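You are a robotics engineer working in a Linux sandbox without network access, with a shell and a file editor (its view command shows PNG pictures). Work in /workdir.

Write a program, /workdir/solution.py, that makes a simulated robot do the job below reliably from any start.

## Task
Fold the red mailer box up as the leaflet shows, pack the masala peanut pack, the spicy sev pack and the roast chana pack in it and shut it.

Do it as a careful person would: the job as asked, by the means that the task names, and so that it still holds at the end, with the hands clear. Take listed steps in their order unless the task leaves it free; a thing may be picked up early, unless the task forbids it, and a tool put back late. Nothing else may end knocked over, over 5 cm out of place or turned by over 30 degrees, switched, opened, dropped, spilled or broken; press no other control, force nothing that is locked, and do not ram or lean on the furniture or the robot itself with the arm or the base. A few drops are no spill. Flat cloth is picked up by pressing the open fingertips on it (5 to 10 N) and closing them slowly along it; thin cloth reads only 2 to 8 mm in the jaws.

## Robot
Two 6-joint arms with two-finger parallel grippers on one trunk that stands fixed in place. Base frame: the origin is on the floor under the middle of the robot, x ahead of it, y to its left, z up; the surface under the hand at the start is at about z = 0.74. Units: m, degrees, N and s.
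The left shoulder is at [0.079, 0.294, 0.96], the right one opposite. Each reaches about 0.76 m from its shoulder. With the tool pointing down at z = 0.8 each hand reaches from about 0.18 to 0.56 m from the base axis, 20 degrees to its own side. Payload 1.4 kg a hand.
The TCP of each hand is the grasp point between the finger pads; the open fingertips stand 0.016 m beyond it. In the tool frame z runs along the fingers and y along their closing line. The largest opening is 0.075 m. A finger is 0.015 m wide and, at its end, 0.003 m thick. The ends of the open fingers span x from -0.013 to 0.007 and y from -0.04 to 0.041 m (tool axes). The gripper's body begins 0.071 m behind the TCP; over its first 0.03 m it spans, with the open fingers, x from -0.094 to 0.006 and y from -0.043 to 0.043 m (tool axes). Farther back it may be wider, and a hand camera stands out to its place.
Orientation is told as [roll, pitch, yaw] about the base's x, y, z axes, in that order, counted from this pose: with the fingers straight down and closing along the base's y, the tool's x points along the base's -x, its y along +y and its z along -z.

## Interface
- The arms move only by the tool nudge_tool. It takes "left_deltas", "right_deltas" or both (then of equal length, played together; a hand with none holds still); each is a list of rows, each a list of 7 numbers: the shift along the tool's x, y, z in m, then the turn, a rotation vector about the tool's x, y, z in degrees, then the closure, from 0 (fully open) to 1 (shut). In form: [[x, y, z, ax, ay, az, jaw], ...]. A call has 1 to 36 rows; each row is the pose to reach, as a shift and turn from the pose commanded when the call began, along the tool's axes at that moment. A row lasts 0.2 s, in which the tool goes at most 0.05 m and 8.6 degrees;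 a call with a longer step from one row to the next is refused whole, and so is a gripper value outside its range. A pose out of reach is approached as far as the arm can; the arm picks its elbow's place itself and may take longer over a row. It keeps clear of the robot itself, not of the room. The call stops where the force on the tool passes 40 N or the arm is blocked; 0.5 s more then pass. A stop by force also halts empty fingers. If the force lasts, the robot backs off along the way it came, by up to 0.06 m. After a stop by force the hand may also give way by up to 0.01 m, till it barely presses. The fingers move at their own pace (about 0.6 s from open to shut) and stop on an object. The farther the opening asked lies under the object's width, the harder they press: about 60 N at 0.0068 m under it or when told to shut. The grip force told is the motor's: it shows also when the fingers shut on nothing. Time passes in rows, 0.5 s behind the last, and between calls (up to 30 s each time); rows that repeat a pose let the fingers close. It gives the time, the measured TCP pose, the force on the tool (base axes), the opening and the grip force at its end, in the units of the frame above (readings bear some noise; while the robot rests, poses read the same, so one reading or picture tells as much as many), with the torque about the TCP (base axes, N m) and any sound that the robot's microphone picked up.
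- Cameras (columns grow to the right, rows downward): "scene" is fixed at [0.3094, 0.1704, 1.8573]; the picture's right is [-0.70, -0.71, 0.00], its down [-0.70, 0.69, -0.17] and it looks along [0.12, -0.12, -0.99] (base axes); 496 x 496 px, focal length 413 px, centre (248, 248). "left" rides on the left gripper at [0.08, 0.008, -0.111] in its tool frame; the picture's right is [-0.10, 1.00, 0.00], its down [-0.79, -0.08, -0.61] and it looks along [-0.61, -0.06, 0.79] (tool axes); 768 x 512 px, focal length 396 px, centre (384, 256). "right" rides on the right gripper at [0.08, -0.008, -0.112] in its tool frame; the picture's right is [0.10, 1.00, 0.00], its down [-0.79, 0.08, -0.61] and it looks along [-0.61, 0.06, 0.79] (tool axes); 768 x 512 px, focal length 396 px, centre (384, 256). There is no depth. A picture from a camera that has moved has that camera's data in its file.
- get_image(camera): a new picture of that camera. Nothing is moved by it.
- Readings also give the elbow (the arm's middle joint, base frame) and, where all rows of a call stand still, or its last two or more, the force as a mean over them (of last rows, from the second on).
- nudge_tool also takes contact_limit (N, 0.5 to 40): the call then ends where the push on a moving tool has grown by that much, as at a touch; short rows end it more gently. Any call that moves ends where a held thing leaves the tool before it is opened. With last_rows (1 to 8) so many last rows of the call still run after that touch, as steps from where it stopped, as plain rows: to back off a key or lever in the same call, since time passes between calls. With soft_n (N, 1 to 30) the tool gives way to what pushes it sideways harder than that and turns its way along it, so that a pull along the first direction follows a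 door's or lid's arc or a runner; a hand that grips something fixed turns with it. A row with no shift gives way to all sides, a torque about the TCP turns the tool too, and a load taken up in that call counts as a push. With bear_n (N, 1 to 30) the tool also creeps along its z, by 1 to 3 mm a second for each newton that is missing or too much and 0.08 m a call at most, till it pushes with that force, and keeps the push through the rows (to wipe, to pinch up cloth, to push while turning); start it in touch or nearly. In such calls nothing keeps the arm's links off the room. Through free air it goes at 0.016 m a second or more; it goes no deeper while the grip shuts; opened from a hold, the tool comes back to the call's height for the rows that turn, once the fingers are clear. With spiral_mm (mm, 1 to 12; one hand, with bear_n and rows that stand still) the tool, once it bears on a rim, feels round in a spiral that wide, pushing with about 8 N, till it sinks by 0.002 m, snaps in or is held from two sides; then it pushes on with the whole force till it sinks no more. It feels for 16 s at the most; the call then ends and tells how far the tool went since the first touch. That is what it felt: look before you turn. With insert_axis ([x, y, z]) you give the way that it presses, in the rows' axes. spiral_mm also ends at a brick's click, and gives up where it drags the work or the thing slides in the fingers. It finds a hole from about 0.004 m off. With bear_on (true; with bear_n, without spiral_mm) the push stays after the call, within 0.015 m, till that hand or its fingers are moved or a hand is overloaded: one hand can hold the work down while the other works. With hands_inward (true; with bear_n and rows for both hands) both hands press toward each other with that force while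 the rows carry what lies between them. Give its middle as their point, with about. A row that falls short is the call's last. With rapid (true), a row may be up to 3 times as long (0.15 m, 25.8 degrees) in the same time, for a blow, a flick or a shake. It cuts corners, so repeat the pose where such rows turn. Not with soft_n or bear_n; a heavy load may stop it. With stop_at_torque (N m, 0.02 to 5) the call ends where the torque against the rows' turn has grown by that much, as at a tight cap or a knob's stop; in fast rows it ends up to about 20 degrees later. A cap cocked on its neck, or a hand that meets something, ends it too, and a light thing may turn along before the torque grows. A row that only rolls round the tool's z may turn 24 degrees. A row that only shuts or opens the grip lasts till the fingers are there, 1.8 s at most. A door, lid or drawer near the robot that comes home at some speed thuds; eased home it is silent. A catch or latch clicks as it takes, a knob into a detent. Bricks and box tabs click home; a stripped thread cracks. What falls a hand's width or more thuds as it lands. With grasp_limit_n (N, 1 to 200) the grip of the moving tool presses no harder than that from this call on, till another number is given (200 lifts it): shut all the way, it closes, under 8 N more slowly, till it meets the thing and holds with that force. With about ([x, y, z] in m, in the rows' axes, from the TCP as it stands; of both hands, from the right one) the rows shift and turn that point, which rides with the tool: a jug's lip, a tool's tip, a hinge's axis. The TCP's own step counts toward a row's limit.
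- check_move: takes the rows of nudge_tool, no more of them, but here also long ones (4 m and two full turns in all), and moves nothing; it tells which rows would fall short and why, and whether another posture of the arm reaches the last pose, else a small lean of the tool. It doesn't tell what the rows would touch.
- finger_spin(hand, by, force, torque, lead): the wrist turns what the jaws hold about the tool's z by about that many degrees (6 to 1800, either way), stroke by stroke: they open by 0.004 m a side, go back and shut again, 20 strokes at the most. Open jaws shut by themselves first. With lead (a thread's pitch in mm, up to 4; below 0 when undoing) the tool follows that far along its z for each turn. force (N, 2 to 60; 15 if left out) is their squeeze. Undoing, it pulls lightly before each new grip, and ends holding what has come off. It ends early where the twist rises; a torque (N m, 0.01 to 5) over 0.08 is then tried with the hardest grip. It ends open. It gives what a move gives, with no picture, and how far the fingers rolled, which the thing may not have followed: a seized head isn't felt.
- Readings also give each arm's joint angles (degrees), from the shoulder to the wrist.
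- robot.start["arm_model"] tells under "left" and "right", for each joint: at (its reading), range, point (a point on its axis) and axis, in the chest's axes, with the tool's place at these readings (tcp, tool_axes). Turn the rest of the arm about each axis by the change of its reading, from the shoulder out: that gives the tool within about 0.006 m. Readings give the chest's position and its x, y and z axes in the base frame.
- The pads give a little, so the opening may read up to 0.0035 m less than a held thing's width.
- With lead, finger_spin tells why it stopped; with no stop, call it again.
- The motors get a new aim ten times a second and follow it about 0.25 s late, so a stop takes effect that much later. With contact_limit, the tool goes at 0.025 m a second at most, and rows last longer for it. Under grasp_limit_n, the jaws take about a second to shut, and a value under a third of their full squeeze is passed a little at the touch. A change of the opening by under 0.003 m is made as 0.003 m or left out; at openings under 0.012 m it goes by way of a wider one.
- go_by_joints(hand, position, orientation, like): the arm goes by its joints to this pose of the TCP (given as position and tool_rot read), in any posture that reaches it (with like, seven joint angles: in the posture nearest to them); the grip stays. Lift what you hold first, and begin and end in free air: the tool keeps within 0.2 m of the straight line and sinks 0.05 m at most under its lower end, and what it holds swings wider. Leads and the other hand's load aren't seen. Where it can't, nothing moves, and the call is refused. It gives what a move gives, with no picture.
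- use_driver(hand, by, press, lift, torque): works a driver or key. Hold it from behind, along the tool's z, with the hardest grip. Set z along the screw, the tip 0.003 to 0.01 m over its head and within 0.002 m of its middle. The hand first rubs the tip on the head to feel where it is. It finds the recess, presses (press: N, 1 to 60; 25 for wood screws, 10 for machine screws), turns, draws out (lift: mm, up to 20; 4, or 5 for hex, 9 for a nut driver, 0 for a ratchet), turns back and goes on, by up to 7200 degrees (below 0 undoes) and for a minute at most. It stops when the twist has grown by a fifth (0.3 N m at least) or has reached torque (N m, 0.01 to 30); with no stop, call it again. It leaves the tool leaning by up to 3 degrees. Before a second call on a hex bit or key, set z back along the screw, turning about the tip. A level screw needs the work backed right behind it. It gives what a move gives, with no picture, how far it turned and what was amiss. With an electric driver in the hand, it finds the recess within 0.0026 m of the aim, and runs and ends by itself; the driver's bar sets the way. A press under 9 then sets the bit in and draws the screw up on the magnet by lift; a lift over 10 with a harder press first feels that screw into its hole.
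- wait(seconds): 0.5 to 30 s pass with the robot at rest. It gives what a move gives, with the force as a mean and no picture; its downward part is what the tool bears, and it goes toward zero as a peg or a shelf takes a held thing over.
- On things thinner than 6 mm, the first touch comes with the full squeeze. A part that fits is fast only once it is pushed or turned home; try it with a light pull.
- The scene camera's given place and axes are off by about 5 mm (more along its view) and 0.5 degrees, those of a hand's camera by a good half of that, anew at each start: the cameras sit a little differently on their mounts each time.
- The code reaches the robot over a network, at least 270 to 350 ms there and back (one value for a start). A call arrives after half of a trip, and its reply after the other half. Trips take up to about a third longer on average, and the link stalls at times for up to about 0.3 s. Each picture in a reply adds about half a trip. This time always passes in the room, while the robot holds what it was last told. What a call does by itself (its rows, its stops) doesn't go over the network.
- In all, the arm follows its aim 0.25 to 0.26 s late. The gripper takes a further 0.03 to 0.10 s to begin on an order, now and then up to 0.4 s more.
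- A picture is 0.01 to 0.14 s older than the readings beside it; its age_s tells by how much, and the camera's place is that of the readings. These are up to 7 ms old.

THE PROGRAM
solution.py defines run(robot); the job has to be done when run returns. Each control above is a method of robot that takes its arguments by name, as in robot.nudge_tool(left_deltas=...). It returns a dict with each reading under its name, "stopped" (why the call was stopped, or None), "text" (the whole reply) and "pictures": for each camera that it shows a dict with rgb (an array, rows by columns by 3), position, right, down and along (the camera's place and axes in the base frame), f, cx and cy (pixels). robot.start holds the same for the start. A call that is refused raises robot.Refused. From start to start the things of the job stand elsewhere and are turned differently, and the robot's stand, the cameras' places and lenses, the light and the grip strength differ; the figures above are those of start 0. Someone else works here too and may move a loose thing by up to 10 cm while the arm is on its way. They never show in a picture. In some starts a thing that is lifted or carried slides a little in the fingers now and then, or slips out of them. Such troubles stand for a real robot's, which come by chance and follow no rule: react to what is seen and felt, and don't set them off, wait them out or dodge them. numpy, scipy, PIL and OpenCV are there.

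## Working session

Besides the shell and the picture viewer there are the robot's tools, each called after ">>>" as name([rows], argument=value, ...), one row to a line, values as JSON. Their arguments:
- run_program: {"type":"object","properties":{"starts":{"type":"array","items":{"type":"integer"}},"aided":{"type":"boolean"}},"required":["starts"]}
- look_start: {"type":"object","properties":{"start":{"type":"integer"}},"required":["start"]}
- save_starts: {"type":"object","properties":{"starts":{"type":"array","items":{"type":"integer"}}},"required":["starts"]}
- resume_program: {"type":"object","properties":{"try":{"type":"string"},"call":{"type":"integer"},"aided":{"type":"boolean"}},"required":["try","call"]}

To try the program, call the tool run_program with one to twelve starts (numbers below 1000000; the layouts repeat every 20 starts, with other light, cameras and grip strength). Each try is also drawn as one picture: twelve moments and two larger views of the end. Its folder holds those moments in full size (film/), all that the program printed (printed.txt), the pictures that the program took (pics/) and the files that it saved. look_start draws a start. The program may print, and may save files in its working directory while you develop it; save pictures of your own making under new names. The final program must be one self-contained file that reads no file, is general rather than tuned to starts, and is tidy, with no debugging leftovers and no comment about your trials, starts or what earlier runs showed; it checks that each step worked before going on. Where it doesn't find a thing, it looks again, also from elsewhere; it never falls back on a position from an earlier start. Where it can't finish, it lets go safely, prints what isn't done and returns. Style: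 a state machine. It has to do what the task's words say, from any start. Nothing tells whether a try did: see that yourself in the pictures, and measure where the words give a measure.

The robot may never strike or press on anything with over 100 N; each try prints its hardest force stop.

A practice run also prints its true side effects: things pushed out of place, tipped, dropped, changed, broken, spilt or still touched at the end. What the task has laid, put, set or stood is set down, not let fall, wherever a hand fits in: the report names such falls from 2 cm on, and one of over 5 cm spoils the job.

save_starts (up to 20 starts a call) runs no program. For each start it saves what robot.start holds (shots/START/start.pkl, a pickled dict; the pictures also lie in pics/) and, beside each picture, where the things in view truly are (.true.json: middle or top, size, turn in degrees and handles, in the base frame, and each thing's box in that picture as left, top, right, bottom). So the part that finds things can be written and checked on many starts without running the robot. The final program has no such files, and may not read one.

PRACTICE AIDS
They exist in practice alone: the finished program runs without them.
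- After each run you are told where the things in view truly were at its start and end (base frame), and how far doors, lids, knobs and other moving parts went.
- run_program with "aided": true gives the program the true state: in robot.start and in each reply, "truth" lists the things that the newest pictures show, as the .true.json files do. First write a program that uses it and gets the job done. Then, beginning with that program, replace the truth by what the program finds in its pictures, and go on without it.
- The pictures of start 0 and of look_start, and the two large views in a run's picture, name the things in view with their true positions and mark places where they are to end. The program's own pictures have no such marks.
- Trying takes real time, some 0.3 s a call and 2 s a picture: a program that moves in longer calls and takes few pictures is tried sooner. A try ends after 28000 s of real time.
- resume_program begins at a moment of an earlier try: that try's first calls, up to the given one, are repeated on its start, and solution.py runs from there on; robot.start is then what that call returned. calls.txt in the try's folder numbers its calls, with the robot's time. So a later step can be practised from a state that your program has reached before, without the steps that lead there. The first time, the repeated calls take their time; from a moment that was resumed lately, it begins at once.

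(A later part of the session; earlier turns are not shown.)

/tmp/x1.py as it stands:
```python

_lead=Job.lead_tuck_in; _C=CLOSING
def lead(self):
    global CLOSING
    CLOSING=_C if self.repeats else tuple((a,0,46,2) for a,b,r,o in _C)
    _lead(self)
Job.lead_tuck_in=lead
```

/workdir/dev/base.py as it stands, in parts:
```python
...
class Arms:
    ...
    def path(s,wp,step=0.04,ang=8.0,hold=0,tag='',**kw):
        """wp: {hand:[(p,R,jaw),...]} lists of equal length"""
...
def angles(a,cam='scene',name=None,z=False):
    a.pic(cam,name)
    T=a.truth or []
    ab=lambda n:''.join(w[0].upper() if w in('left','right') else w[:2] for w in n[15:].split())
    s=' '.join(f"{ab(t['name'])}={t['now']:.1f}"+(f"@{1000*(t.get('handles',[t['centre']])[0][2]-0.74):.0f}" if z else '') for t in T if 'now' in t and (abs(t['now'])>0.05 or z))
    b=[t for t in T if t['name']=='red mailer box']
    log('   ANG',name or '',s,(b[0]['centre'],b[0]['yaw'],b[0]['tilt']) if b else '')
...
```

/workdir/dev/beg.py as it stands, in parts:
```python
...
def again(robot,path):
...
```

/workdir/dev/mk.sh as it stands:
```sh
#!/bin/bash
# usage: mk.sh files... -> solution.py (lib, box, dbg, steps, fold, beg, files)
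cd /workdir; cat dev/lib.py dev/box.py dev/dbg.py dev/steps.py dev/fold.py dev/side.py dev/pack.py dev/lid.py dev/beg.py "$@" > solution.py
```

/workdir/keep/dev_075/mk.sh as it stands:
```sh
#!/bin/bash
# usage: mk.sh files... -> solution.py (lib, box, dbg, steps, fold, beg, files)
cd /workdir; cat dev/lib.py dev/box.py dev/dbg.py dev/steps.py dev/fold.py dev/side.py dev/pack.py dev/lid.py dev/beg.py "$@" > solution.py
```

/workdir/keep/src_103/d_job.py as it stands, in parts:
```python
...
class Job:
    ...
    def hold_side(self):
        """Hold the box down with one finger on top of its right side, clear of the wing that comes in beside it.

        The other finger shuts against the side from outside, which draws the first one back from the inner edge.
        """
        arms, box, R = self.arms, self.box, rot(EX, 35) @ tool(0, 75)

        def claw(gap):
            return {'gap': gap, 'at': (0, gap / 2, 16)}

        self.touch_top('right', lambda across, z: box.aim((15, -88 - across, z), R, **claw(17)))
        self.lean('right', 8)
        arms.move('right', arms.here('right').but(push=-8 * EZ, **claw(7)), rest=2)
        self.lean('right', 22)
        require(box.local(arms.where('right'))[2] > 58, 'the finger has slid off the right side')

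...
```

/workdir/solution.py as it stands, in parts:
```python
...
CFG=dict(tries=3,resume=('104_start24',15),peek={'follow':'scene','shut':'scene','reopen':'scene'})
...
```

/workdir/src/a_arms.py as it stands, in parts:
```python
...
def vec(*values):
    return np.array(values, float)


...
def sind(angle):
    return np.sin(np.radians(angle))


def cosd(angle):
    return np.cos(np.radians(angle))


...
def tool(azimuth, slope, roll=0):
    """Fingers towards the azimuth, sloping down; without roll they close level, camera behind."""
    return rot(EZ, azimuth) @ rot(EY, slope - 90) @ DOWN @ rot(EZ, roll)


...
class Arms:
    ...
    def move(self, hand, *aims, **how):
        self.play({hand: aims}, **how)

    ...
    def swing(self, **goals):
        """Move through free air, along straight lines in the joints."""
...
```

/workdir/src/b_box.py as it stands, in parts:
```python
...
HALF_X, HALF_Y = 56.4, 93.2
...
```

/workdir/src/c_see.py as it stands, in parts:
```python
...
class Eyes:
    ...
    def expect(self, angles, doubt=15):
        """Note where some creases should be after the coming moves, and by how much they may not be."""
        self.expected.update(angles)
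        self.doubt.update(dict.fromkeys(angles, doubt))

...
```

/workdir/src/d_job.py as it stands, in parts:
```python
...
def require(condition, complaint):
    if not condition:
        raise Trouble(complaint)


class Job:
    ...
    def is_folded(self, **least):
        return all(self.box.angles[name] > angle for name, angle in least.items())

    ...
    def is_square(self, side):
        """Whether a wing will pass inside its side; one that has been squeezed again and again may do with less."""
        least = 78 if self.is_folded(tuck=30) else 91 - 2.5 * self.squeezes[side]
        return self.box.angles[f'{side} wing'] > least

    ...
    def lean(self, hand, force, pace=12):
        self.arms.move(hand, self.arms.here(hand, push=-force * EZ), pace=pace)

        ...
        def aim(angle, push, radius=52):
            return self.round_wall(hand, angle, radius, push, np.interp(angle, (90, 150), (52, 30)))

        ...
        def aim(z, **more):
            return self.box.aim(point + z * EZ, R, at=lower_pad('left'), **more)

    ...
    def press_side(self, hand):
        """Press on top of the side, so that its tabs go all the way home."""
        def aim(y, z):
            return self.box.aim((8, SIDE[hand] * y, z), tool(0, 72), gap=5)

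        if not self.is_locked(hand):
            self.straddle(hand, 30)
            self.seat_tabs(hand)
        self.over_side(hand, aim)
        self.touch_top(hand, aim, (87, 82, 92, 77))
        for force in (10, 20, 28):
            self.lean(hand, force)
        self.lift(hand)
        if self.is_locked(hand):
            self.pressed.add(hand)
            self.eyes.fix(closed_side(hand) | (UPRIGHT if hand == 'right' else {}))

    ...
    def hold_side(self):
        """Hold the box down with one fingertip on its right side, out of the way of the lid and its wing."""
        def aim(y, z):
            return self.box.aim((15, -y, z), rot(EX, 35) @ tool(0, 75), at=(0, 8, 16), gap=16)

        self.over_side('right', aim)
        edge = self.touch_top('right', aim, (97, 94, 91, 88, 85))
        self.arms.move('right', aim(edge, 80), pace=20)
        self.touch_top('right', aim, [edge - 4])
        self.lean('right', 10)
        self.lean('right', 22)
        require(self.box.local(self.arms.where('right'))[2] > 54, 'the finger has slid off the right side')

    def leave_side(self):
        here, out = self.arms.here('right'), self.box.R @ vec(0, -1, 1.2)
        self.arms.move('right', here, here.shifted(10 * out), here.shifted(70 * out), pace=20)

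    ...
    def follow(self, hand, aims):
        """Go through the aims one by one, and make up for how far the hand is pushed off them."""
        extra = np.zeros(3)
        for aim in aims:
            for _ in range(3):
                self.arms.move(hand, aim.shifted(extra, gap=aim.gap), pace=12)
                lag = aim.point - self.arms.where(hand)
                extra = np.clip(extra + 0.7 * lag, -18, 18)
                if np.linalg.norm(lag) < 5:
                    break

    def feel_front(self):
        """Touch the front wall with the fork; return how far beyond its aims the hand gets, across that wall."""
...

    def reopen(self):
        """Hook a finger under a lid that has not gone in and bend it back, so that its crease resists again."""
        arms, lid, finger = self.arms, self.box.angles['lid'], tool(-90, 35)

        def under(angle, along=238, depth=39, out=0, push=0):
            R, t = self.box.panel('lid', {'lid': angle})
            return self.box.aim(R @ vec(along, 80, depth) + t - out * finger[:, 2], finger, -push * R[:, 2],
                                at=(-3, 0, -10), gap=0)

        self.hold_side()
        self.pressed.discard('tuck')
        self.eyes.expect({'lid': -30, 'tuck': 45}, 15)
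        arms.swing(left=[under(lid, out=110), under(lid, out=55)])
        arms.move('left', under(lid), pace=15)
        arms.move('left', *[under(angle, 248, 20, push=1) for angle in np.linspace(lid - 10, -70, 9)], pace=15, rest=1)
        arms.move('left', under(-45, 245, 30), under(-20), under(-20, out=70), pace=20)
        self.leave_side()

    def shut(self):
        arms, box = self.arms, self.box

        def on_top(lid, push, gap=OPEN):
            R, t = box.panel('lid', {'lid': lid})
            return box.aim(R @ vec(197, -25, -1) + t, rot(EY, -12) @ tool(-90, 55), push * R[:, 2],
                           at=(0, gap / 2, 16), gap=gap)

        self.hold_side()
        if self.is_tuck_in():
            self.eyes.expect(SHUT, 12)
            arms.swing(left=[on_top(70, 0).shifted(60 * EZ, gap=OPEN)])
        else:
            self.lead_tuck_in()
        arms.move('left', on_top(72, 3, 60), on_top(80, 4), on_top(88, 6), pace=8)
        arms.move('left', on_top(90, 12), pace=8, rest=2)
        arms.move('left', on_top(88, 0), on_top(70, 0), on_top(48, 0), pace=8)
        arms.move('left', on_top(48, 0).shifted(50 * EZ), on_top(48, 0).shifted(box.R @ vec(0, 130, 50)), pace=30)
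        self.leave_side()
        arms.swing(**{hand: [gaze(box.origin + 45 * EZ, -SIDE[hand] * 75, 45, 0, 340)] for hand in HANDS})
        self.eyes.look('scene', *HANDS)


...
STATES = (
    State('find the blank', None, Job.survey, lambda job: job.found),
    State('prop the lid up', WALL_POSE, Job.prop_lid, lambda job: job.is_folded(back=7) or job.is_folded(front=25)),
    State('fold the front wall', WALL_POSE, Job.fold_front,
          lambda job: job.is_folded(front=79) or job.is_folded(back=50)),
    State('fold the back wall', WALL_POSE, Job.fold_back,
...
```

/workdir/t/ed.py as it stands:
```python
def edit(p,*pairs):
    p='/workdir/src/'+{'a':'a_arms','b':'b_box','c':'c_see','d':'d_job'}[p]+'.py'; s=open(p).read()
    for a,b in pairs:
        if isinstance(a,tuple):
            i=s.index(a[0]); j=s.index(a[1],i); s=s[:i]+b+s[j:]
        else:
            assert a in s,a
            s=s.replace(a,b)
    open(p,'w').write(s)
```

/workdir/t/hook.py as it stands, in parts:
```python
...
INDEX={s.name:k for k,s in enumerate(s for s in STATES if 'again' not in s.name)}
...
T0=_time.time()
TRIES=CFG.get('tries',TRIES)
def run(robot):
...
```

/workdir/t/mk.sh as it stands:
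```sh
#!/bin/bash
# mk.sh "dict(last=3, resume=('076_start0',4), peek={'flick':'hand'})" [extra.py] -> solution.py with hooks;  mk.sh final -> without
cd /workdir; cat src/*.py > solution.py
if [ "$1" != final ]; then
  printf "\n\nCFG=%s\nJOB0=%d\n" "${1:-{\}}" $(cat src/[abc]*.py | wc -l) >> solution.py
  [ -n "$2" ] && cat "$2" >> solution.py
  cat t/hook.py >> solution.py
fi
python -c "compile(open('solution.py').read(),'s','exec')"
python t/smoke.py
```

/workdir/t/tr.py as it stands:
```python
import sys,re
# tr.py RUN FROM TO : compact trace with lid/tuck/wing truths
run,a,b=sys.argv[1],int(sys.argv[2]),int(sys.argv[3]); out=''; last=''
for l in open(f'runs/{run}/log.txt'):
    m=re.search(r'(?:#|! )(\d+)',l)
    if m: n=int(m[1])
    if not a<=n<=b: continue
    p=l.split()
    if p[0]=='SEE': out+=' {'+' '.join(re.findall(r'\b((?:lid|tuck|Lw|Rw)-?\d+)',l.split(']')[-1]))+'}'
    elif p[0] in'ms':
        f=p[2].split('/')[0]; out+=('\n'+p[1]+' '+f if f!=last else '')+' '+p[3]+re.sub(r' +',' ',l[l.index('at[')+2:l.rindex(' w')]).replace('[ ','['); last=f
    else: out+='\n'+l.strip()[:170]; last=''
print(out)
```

```bash
cd /workdir
python t/tr.py 109_start24 603 641 | cut -c1-1100; python t/tr.py 109_start24 712 730 | cut -c1-700
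```

```text
#603 follow:803 l[86 -26 213] e[1 -1 -3] {tuck66 Rw91 lid-23 Lw71} l[71 -24 203] e[1 1 -2] {tuck66 Rw91 lid-22 Lw71} l[65 -25 208] e[3 0 4] {tuck66 Rw91 lid-22 Lw71} l[64 -25 202] e[3 0 3] {tuck66 Rw91 lid-19 Lw71} l[23 -26 197] e[-3 0 1] {tuck66 Rw91 Lw71} l[23 -25 200] e[-7 0 2] {tuck66 Rw91 lid-1 Lw71} l[27 -25 200] e[-7 0 3] {tuck66 Rw91 lid-2 Lw71} l[0 -25 188] e[-6 0 1] {tuck68 Rw91 lid8 Lw71} l[-17 -24 166] e[-3 1 0] {tuck84 Rw91 lid16 Lw72} l[-18 -26 150] e[7 0 2] {tuck102 Rw91 lid16 Lw73} l[-20 -26 149] e[12 -1 1] {tuck103 Rw91 lid17 Lw74} l[-21 -26 148] e[17 -2 0] {tuck103 Rw91 lid17 Lw76} l[-20 -27 138] e[25 -4 5] {tuck113 Rw91 lid20 Lw77} l[-22 -27 137] e[28 -4 7] {tuck113 Rw91 lid21 Lw77} l[-22 -27 136] e[29 -3 9] {tuck113 Rw91 lid21 Lw77} l[-16 -28 128] e[36 -3 16] {tuck125 Rw91 lid22 Lw76} l[-16 -29 127] e[37 -1 21] {tuck126 Rw91 lid22 Lw76} l[-15 -32 124] e[39 -2 22] {tuck130 Rw91 lid21 Lw76}
! 639 follow:803/lead_tuck_in:836 {'stopped': 'stopped in row 2 (left hand): the held thing left the tool; the commanded pose is now the measured one', 'stopped in row 2 
! 640 follow:803/lead_tuck_in:836 {'stopped': 'stopped in row 1 (left hand): the held thing left the tool; the commanded pose is now the measured one', 'stopped in row 1 
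#640 follow:803 l[-4 -31 124] e[53 1 35] {tuck141 Rw91 lid21 Lw76}
PRINT Trouble while trying to shut the lid: stopped in row 1 (left hand): the held thing left the tool; the commanded pose is now the measured one
== 99 back off #641 t1143 real335

#712 follow:803 l[23 -26 190] e[-7 0 2] {tuck80 Rw91 lid-3 Lw75} l[-2 -26 178] e[-5 -1 2] {tuck82 Rw91 lid7 Lw75} l[-15 -24 162] e[-1 1 -2] {tuck92 Rw91 lid14 Lw75} l[-17 -24 162] e[1 1 -4] {tuck92 Rw91 lid14 Lw75} l[-24 -23 148] e[4 3 -4] {tuck97 Rw91 lid21 Lw75} l[-20 -25 137] e[13 2 0] {tuck113 Rw91 lid21 Lw75} l[-19 -25 135] e[22 2 0] {tuck115 Rw91 lid21 Lw75} l[-23 -26 133] e[26 2 0] {tuck116 Rw91 lid22 Lw75}
! 728 follow:803/lead_tuck_in:836 {'stopped': 'stopped in row 2 (right hand): the force on the tool passed its limit at 159 N (the readings are from after the stop); the 
#728 follow:803 l[-25 -30 129] e[30 -2 9] {tuck127 lid20 Rw91 Lw75}
PRINT Trouble while trying to shut the lid: stopped in row 2 (right hand): the force on the tool passed its limit at 159 N (the readings are from after the stop); the com
== 99 back off #729 t1277 real490
```

```bash
cd /workdir; python - <<'E'
import sys; sys.path.insert(0,'t')
from ed import edit
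edit('d',
(("    def reopen(self):","    def shut(self):"),"""    def reopen(self):
        \"\"\"Hook a finger under a lid that has not gone in and bend it back, so that its crease resists again.\"\"\"
        arms, box, finger = self.arms, self.box, tool(-90, 35)

        def under(angle, out=0):
            point = vec(HALF_X - 130 * cosd(angle), 80, 65 + 130 * sind(angle)) - out * finger[:, 2]
            return box.aim(point, finger, at=(-3, 0, -22), gap=0)

        first = max(0, 35 - box.angles['lid'])
        self.hold_side()
        self.pressed.discard('tuck')
        self.eyes.expect({'lid': -26, 'tuck': 45, 'left wing': 85, 'right wing': 85}, 12)
        arms.swing(left=[under(first, 120), under(first, 65)])
        arms.move('left', *map(under, np.linspace(first, 147, 11)), pace=15, rest=1)
        arms.move('left', under(120), under(90), under(90, 80), pace=20)
        self.leave_side()

"""),
("least = 78 if self.is_folded(tuck=30) else","least = 78 if 'tuck' in self.pressed else"),
("""        self.lean('right', 10)
        self.lean('right', 22)
""","""        self.lean('right', 8)
        self.lean('right', 15)
"""),
("        for force in (10, 20, 28):","        for force in (8, 15):"),
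("""                if np.linalg.norm(lag) < 5:
                    break
""","""                if np.linalg.norm(lag) < 5:
                    break
            require(np.linalg.norm(lag) < 16, 'something is in the way of the lid')
"""))
s=open('t/hook.py').read()
s=s.replace("TRIES=CFG.get('tries',TRIES)","if CFG.get('resume'): STATES=([s for s in STATES if INDEX.get(s.name)==CFG['resume'][-1]][0]._replace(is_done=lambda job:True),)+STATES\nTRIES=CFG.get('tries',TRIES)")
open('t/hook.py','w').write(s)
E
t/mk.sh "dict(tries=3,resume=('104_start24',15),peek={'follow':'scene','shut':'scene','reopen':'scene'})" /tmp/x1.py
```

```text
Trouble while trying to shut the lid: the box is not to be made out
smoke ok
```

>>> resume_program(try="104_start24", call=460, aided=true)

```text
start 24: the program ran to its end; ended at 1321 s after 252 calls; force stops 0; side effects: none; picture: runs/110_start24/film.png
truly, at the start (base frame, m): red mailer box middle [0.435, 0.221, 0.741], turned -56.0 degrees; masala peanut pack middle [0.404, -0.216, 0.757], turned -70.0 degrees; red mailer box inside top [0.438, 0.223, 0.743], turned -56.0 degrees; spicy sev pack middle [0.474, -0.187, 0.757], turned -67.0 degrees; roast chana pack middle [0.544, -0.157, 0.757], turned -64.0 degrees; red mailer box front wall middle [0.361, 0.171, 0.741], turned to 0.0 degrees (shut 90.0, open 0.0); red mailer box left front ear middle [0.298, 0.267, 0.741], turned to -0.0 degrees (shut 90.0, open 0.0); red mailer box right front ear middle [0.426, 0.077, 0.741], turned to -0.0 degrees (shut 90.0, open 0.0); red mailer box left outer wall middle [0.364, 0.326, 0.741], turned to -0.0 degrees (shut 90.0, open 0.0); red mailer box right outer wall middle [0.505, 0.117, 0.741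], turned to -0.0 degrees (shut 90.0, open 0.0); red mailer box left wall top middle [0.344, 0.355, 0.741], turned to 0.0 degrees (shut 90.0, open 0.0); red mailer box right wall top middle [0.525, 0.087, 0.741], turned to 0.0 degrees (shut 90.0, open 0.0); red mailer box back wall middle [0.508, 0.271, 0.741], turned to -0.0 degrees (shut 90.0, open 0.0); red mailer box left inner wall middle [0.324, 0.385, 0.741], turned to 0.0 degrees (shut 90.0, open 0.0); red mailer box right inner wall middle [0.545, 0.058, 0.741], turned to 0.0 degrees (shut 90.0, open 0.0); red mailer box left back ear middle [0.443, 0.365, 0.741], turned to 0.0 degrees (shut 90.0, open 0.0)
truly, at the end (base frame, m): red mailer box middle [0.443, 0.051, 0.741], turned -62.0 degrees; pack tray middle [0.474, -0.187, 0.747], turned -67.0 degrees; red mailer box right wall top middle [0.486, -0.029, 0.807], turned to 80.9 degrees (shut 90.0, open 0.0); red mailer box right outer wall middle [0.488, -0.032, 0.774], turned to 89.6 degrees (shut 90.0, open 0.0); red mailer box right lid wing middle [0.483, -0.021, 0.78], turned to 91.1 degrees (shut 90.0, open 0.0); red mailer box right inner wall middle [0.485, -0.025, 0.776], turned to 98.4 degrees (shut 90.0, open 0.0); red mailer box front wall middle [0.393, 0.024, 0.774], turned to 89.3 degrees (shut 90.0, open 0.0); red mailer box tuck flap middle [0.396, 0.025, 0.773], turned to 88.3 degrees (shut 90.0, open 0.0); red mailer box lid middle [0.444, 0.051, 0.804], turned to 91.3 degrees (shut 90.0, open 0.0); red mailer box left wall top middle [0.4, 0.13, 0.807], turned to 83.7 degrees (shut 90.0, open 0.0); red mailer box left outer wall middle [0.399, 0.133, 0.774], turned to 89.6 degrees (shut 90.0, open 0.0); red mailer box left inner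 wall middle [0.402, 0.127, 0.775], turned to 95.7 degrees (shut 90.0, open 0.0); red mailer box left lid wing middle [0.405, 0.124, 0.78], turned to 89.1 degrees (shut 90.0, open 0.0); red mailer box back wall middle [0.493, 0.077, 0.774], turned to 91.1 degrees (shut 90.0, open 0.0)
truly, parts that move: red mailer box front wall turns from 90 (shut) to 0 (open) degrees: 0 at the start, 0 to 91.2 on the way, 89.3 at the end; red mailer box left front ear turns from 90 (shut) to 0 (open) degrees: -0 at the start, -0 to 89.5 on the way, 89.5 at the end; red mailer box right front ear turns from 90 (shut) to 0 (open) degrees: -0 at the start, -0 to 89.5 on the way, 89.5 at the end; red mailer box left outer wall turns from 90 (shut) to 0 (open) degrees: -0 at the start, -0 to 90.4 on the way, 89.6 at the end; red mailer box right outer wall turns from 90 (shut) to 0 (open) degrees: -0 at the start, -0 to 90.4 on the way, 89.6 at the end; red mailer box left wall top turns from 90 (shut) to 0 (open) degrees: 0 at the start, 0 to 84.7 on the way, 83.7 at the end; red mailer box right wall top turns from 90 (shut) to 0 (open) degrees: 0 at the start, 0 to 80.9 on the way, 80.9 at the end; red mailer box back wall turns from 90 (shut) to 0 (open) degrees: -0 at the start, -0 to 91.2 on the way, 91.1 at the end
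The box is folded, packed and shut.
```

```bash
cd /workdir; python t/tr.py 110_start24 505 900 | grep -E "reopen|==|PRINT|inspect|follow|lean|shut:87[01]" | grep -v "park" | sed -E 's/ Rw91//g; s/ l\[[^]]*\]//g' | cut -c1-640
```

```text
L #518 inspect:119 slr 0.73 0.73 [415  67  26] d[-13.3  -3.9  -0.1] Rt86(81)
== 99 open the lid again #518 t945 real116
#525 lean:145 r[15 -95 62] e[0 -1 -2] r[14 -95 59] e[-1 0 -3]
#527 reopen:851 e[1 0 1]
#528 reopen:852 e[0 0 1] {Rw91 Lw88 lid34 tuck50}
#530 reopen:853 e[-1 -1 -4] {Rw91 Lw88 lid34 tuck50}
L #536 inspect:119 slr 0.09 0.20 0.15 0.17 0.21 0.17 0.46 0.21 0.12 0.18 0.15 0.17 0.16 0.12 0.57 0.02 0.07 0.04 0.85 0.92 [453  55  10] d[-11.3  -5.    0.7] lid33 tuck51
== 99 open the lid again #536 t988 real185
#543 lean:145 r[14 -95 63] e[-1 -2 -3] r[15 -97 60] e[0 -2 -3]
#545 reopen:851 e[1 0 3]
#546 reopen:852 e[2 -1 8] {Lw88 tuck48 lid-16}
#548 reopen:853 e[0 0 -5] {Lw85 tuck49 lid-6}
L #554 inspect:119 slr 0.90 0.91 0.90 [458  60   6] d[-13.6  -2.4   0.6] lid-8(-6) tuck49 Lw86 Rw92 Rt86(81)
== 99 open the lid again #554 t1050 real242
#561 lean:145 r[14 -94 63] e[-1 -1 -2] r[13 -96 60] e[-1 -2 -4]
#563 reopen:851 e[0 4 0]
#564 reopen:852 e[13 -4 31] {Lw84 tuck48 lid-70}
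#566 reopen:853 e[2 0 3] {Rw91 Lw84 lid-29 tuck48}
L #572 inspect:119 slr 0.92 [462  60   5] d[-11.3  -4.4  -0.3] lid-31 tuck47 Lw85~4 Rw93 Rt86(81)
== 9 fold the left wing #572 t1088 real284
#581 lean:145 e[5 -1 3]
L #587 inspect:119/bring_box:270 slr 0.91 [433  52  29] d[-9.3 -2.7 -0.1] Lw83 Rt86(81)
#593 lean:145 r[-58 -56 30] e[-1 -1 -4]
#599 lean:145 r[-58 -57 33] e[1 0 4]
L #605 inspect:119 slr 0.92 [435  54  29] d[-10.7  -2.3  -0.4] front90 lid-29 Lw101 Rt86(81)
== 11 crease the tuck flap #605 t1154 real381
#614 lean:145 e[6 -3 4]
L #620 inspect:119/bring_box:270 slr 0.89 [438  50  29] d[-10.6  -1.7   0.7] Lw100(89) Rt86(81)
L #631 inspect:119 slr 0.90 [437  49  28] d[-11.7  -2.5   0.3] lid-30 tuck65 Lw99(89) Rt86(81)
== 15 shut the lid #631 t1202 real437
#640 lean:145 e[5 -3 3]
L #646 inspect:119/bring_box:270 slr 0.87 [433  49  29] d[-9.9 -2.2 -0.3] Lw98(88) Rt86(81)
#653 lean:145 r[14 -95 63] e[-1 -2 -3] r[14 -97 60] e[0 -2 -4]
#662 follow:803 e[0 2 3] {tuck61 lid-29 Lw88} e[0 2 -4] {tuck62 lid-26 Lw88} e[0 2 -6] {tuck62 lid-26 Lw88} e[0 0 3] {tuck62 lid-22 Lw88} e[-1 -1 2] {tuck62 lid-19 Lw88} e[-4 0 1] {tuck64 lid-5 Lw88} e[-3 0 2] {tuck64 lid8 Lw88} e[-4 2 -2] {tuck78 lid20 Lw88} e[-4 4 -4] {tuck89 lid29 Lw88} e[-3 6 -6] {tuck102 lid35 Lw88} e[-1 8 -6] {tuck114 lid40 Lw88} e[0 10 -4] {tuck115 lid45 Lw88} e[1 12 -5] {tuck118 lid54 Lw88} e[3 13 -6] {tuck120 lid59 Lw88} e[9 13 -2] {tuck123 lid62 Lw88} e[13 14 0] {tuck122 lid63 Lw88} e[16 14 1] {tuck122 lid64 Lw88}
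#696 shut:870 e[-1 5 -5] {tuck88 lid91 Lw89}
#698 shut:871 e[-3 7 -5] {tuck88 lid91 Lw89}
L #712 inspect:119 slr 0.88 [430  47  28] d[-13.   -4.5   0.5] tuck88~12 Lw98(89) Rt86(81)
PRINT The box is folded, packed and shut.
```

```bash
cd /workdir
cp -r src keep/src_111; t/mk.sh "dict(peek={'follow':'scene'})"
```

```text
smoke ok
```

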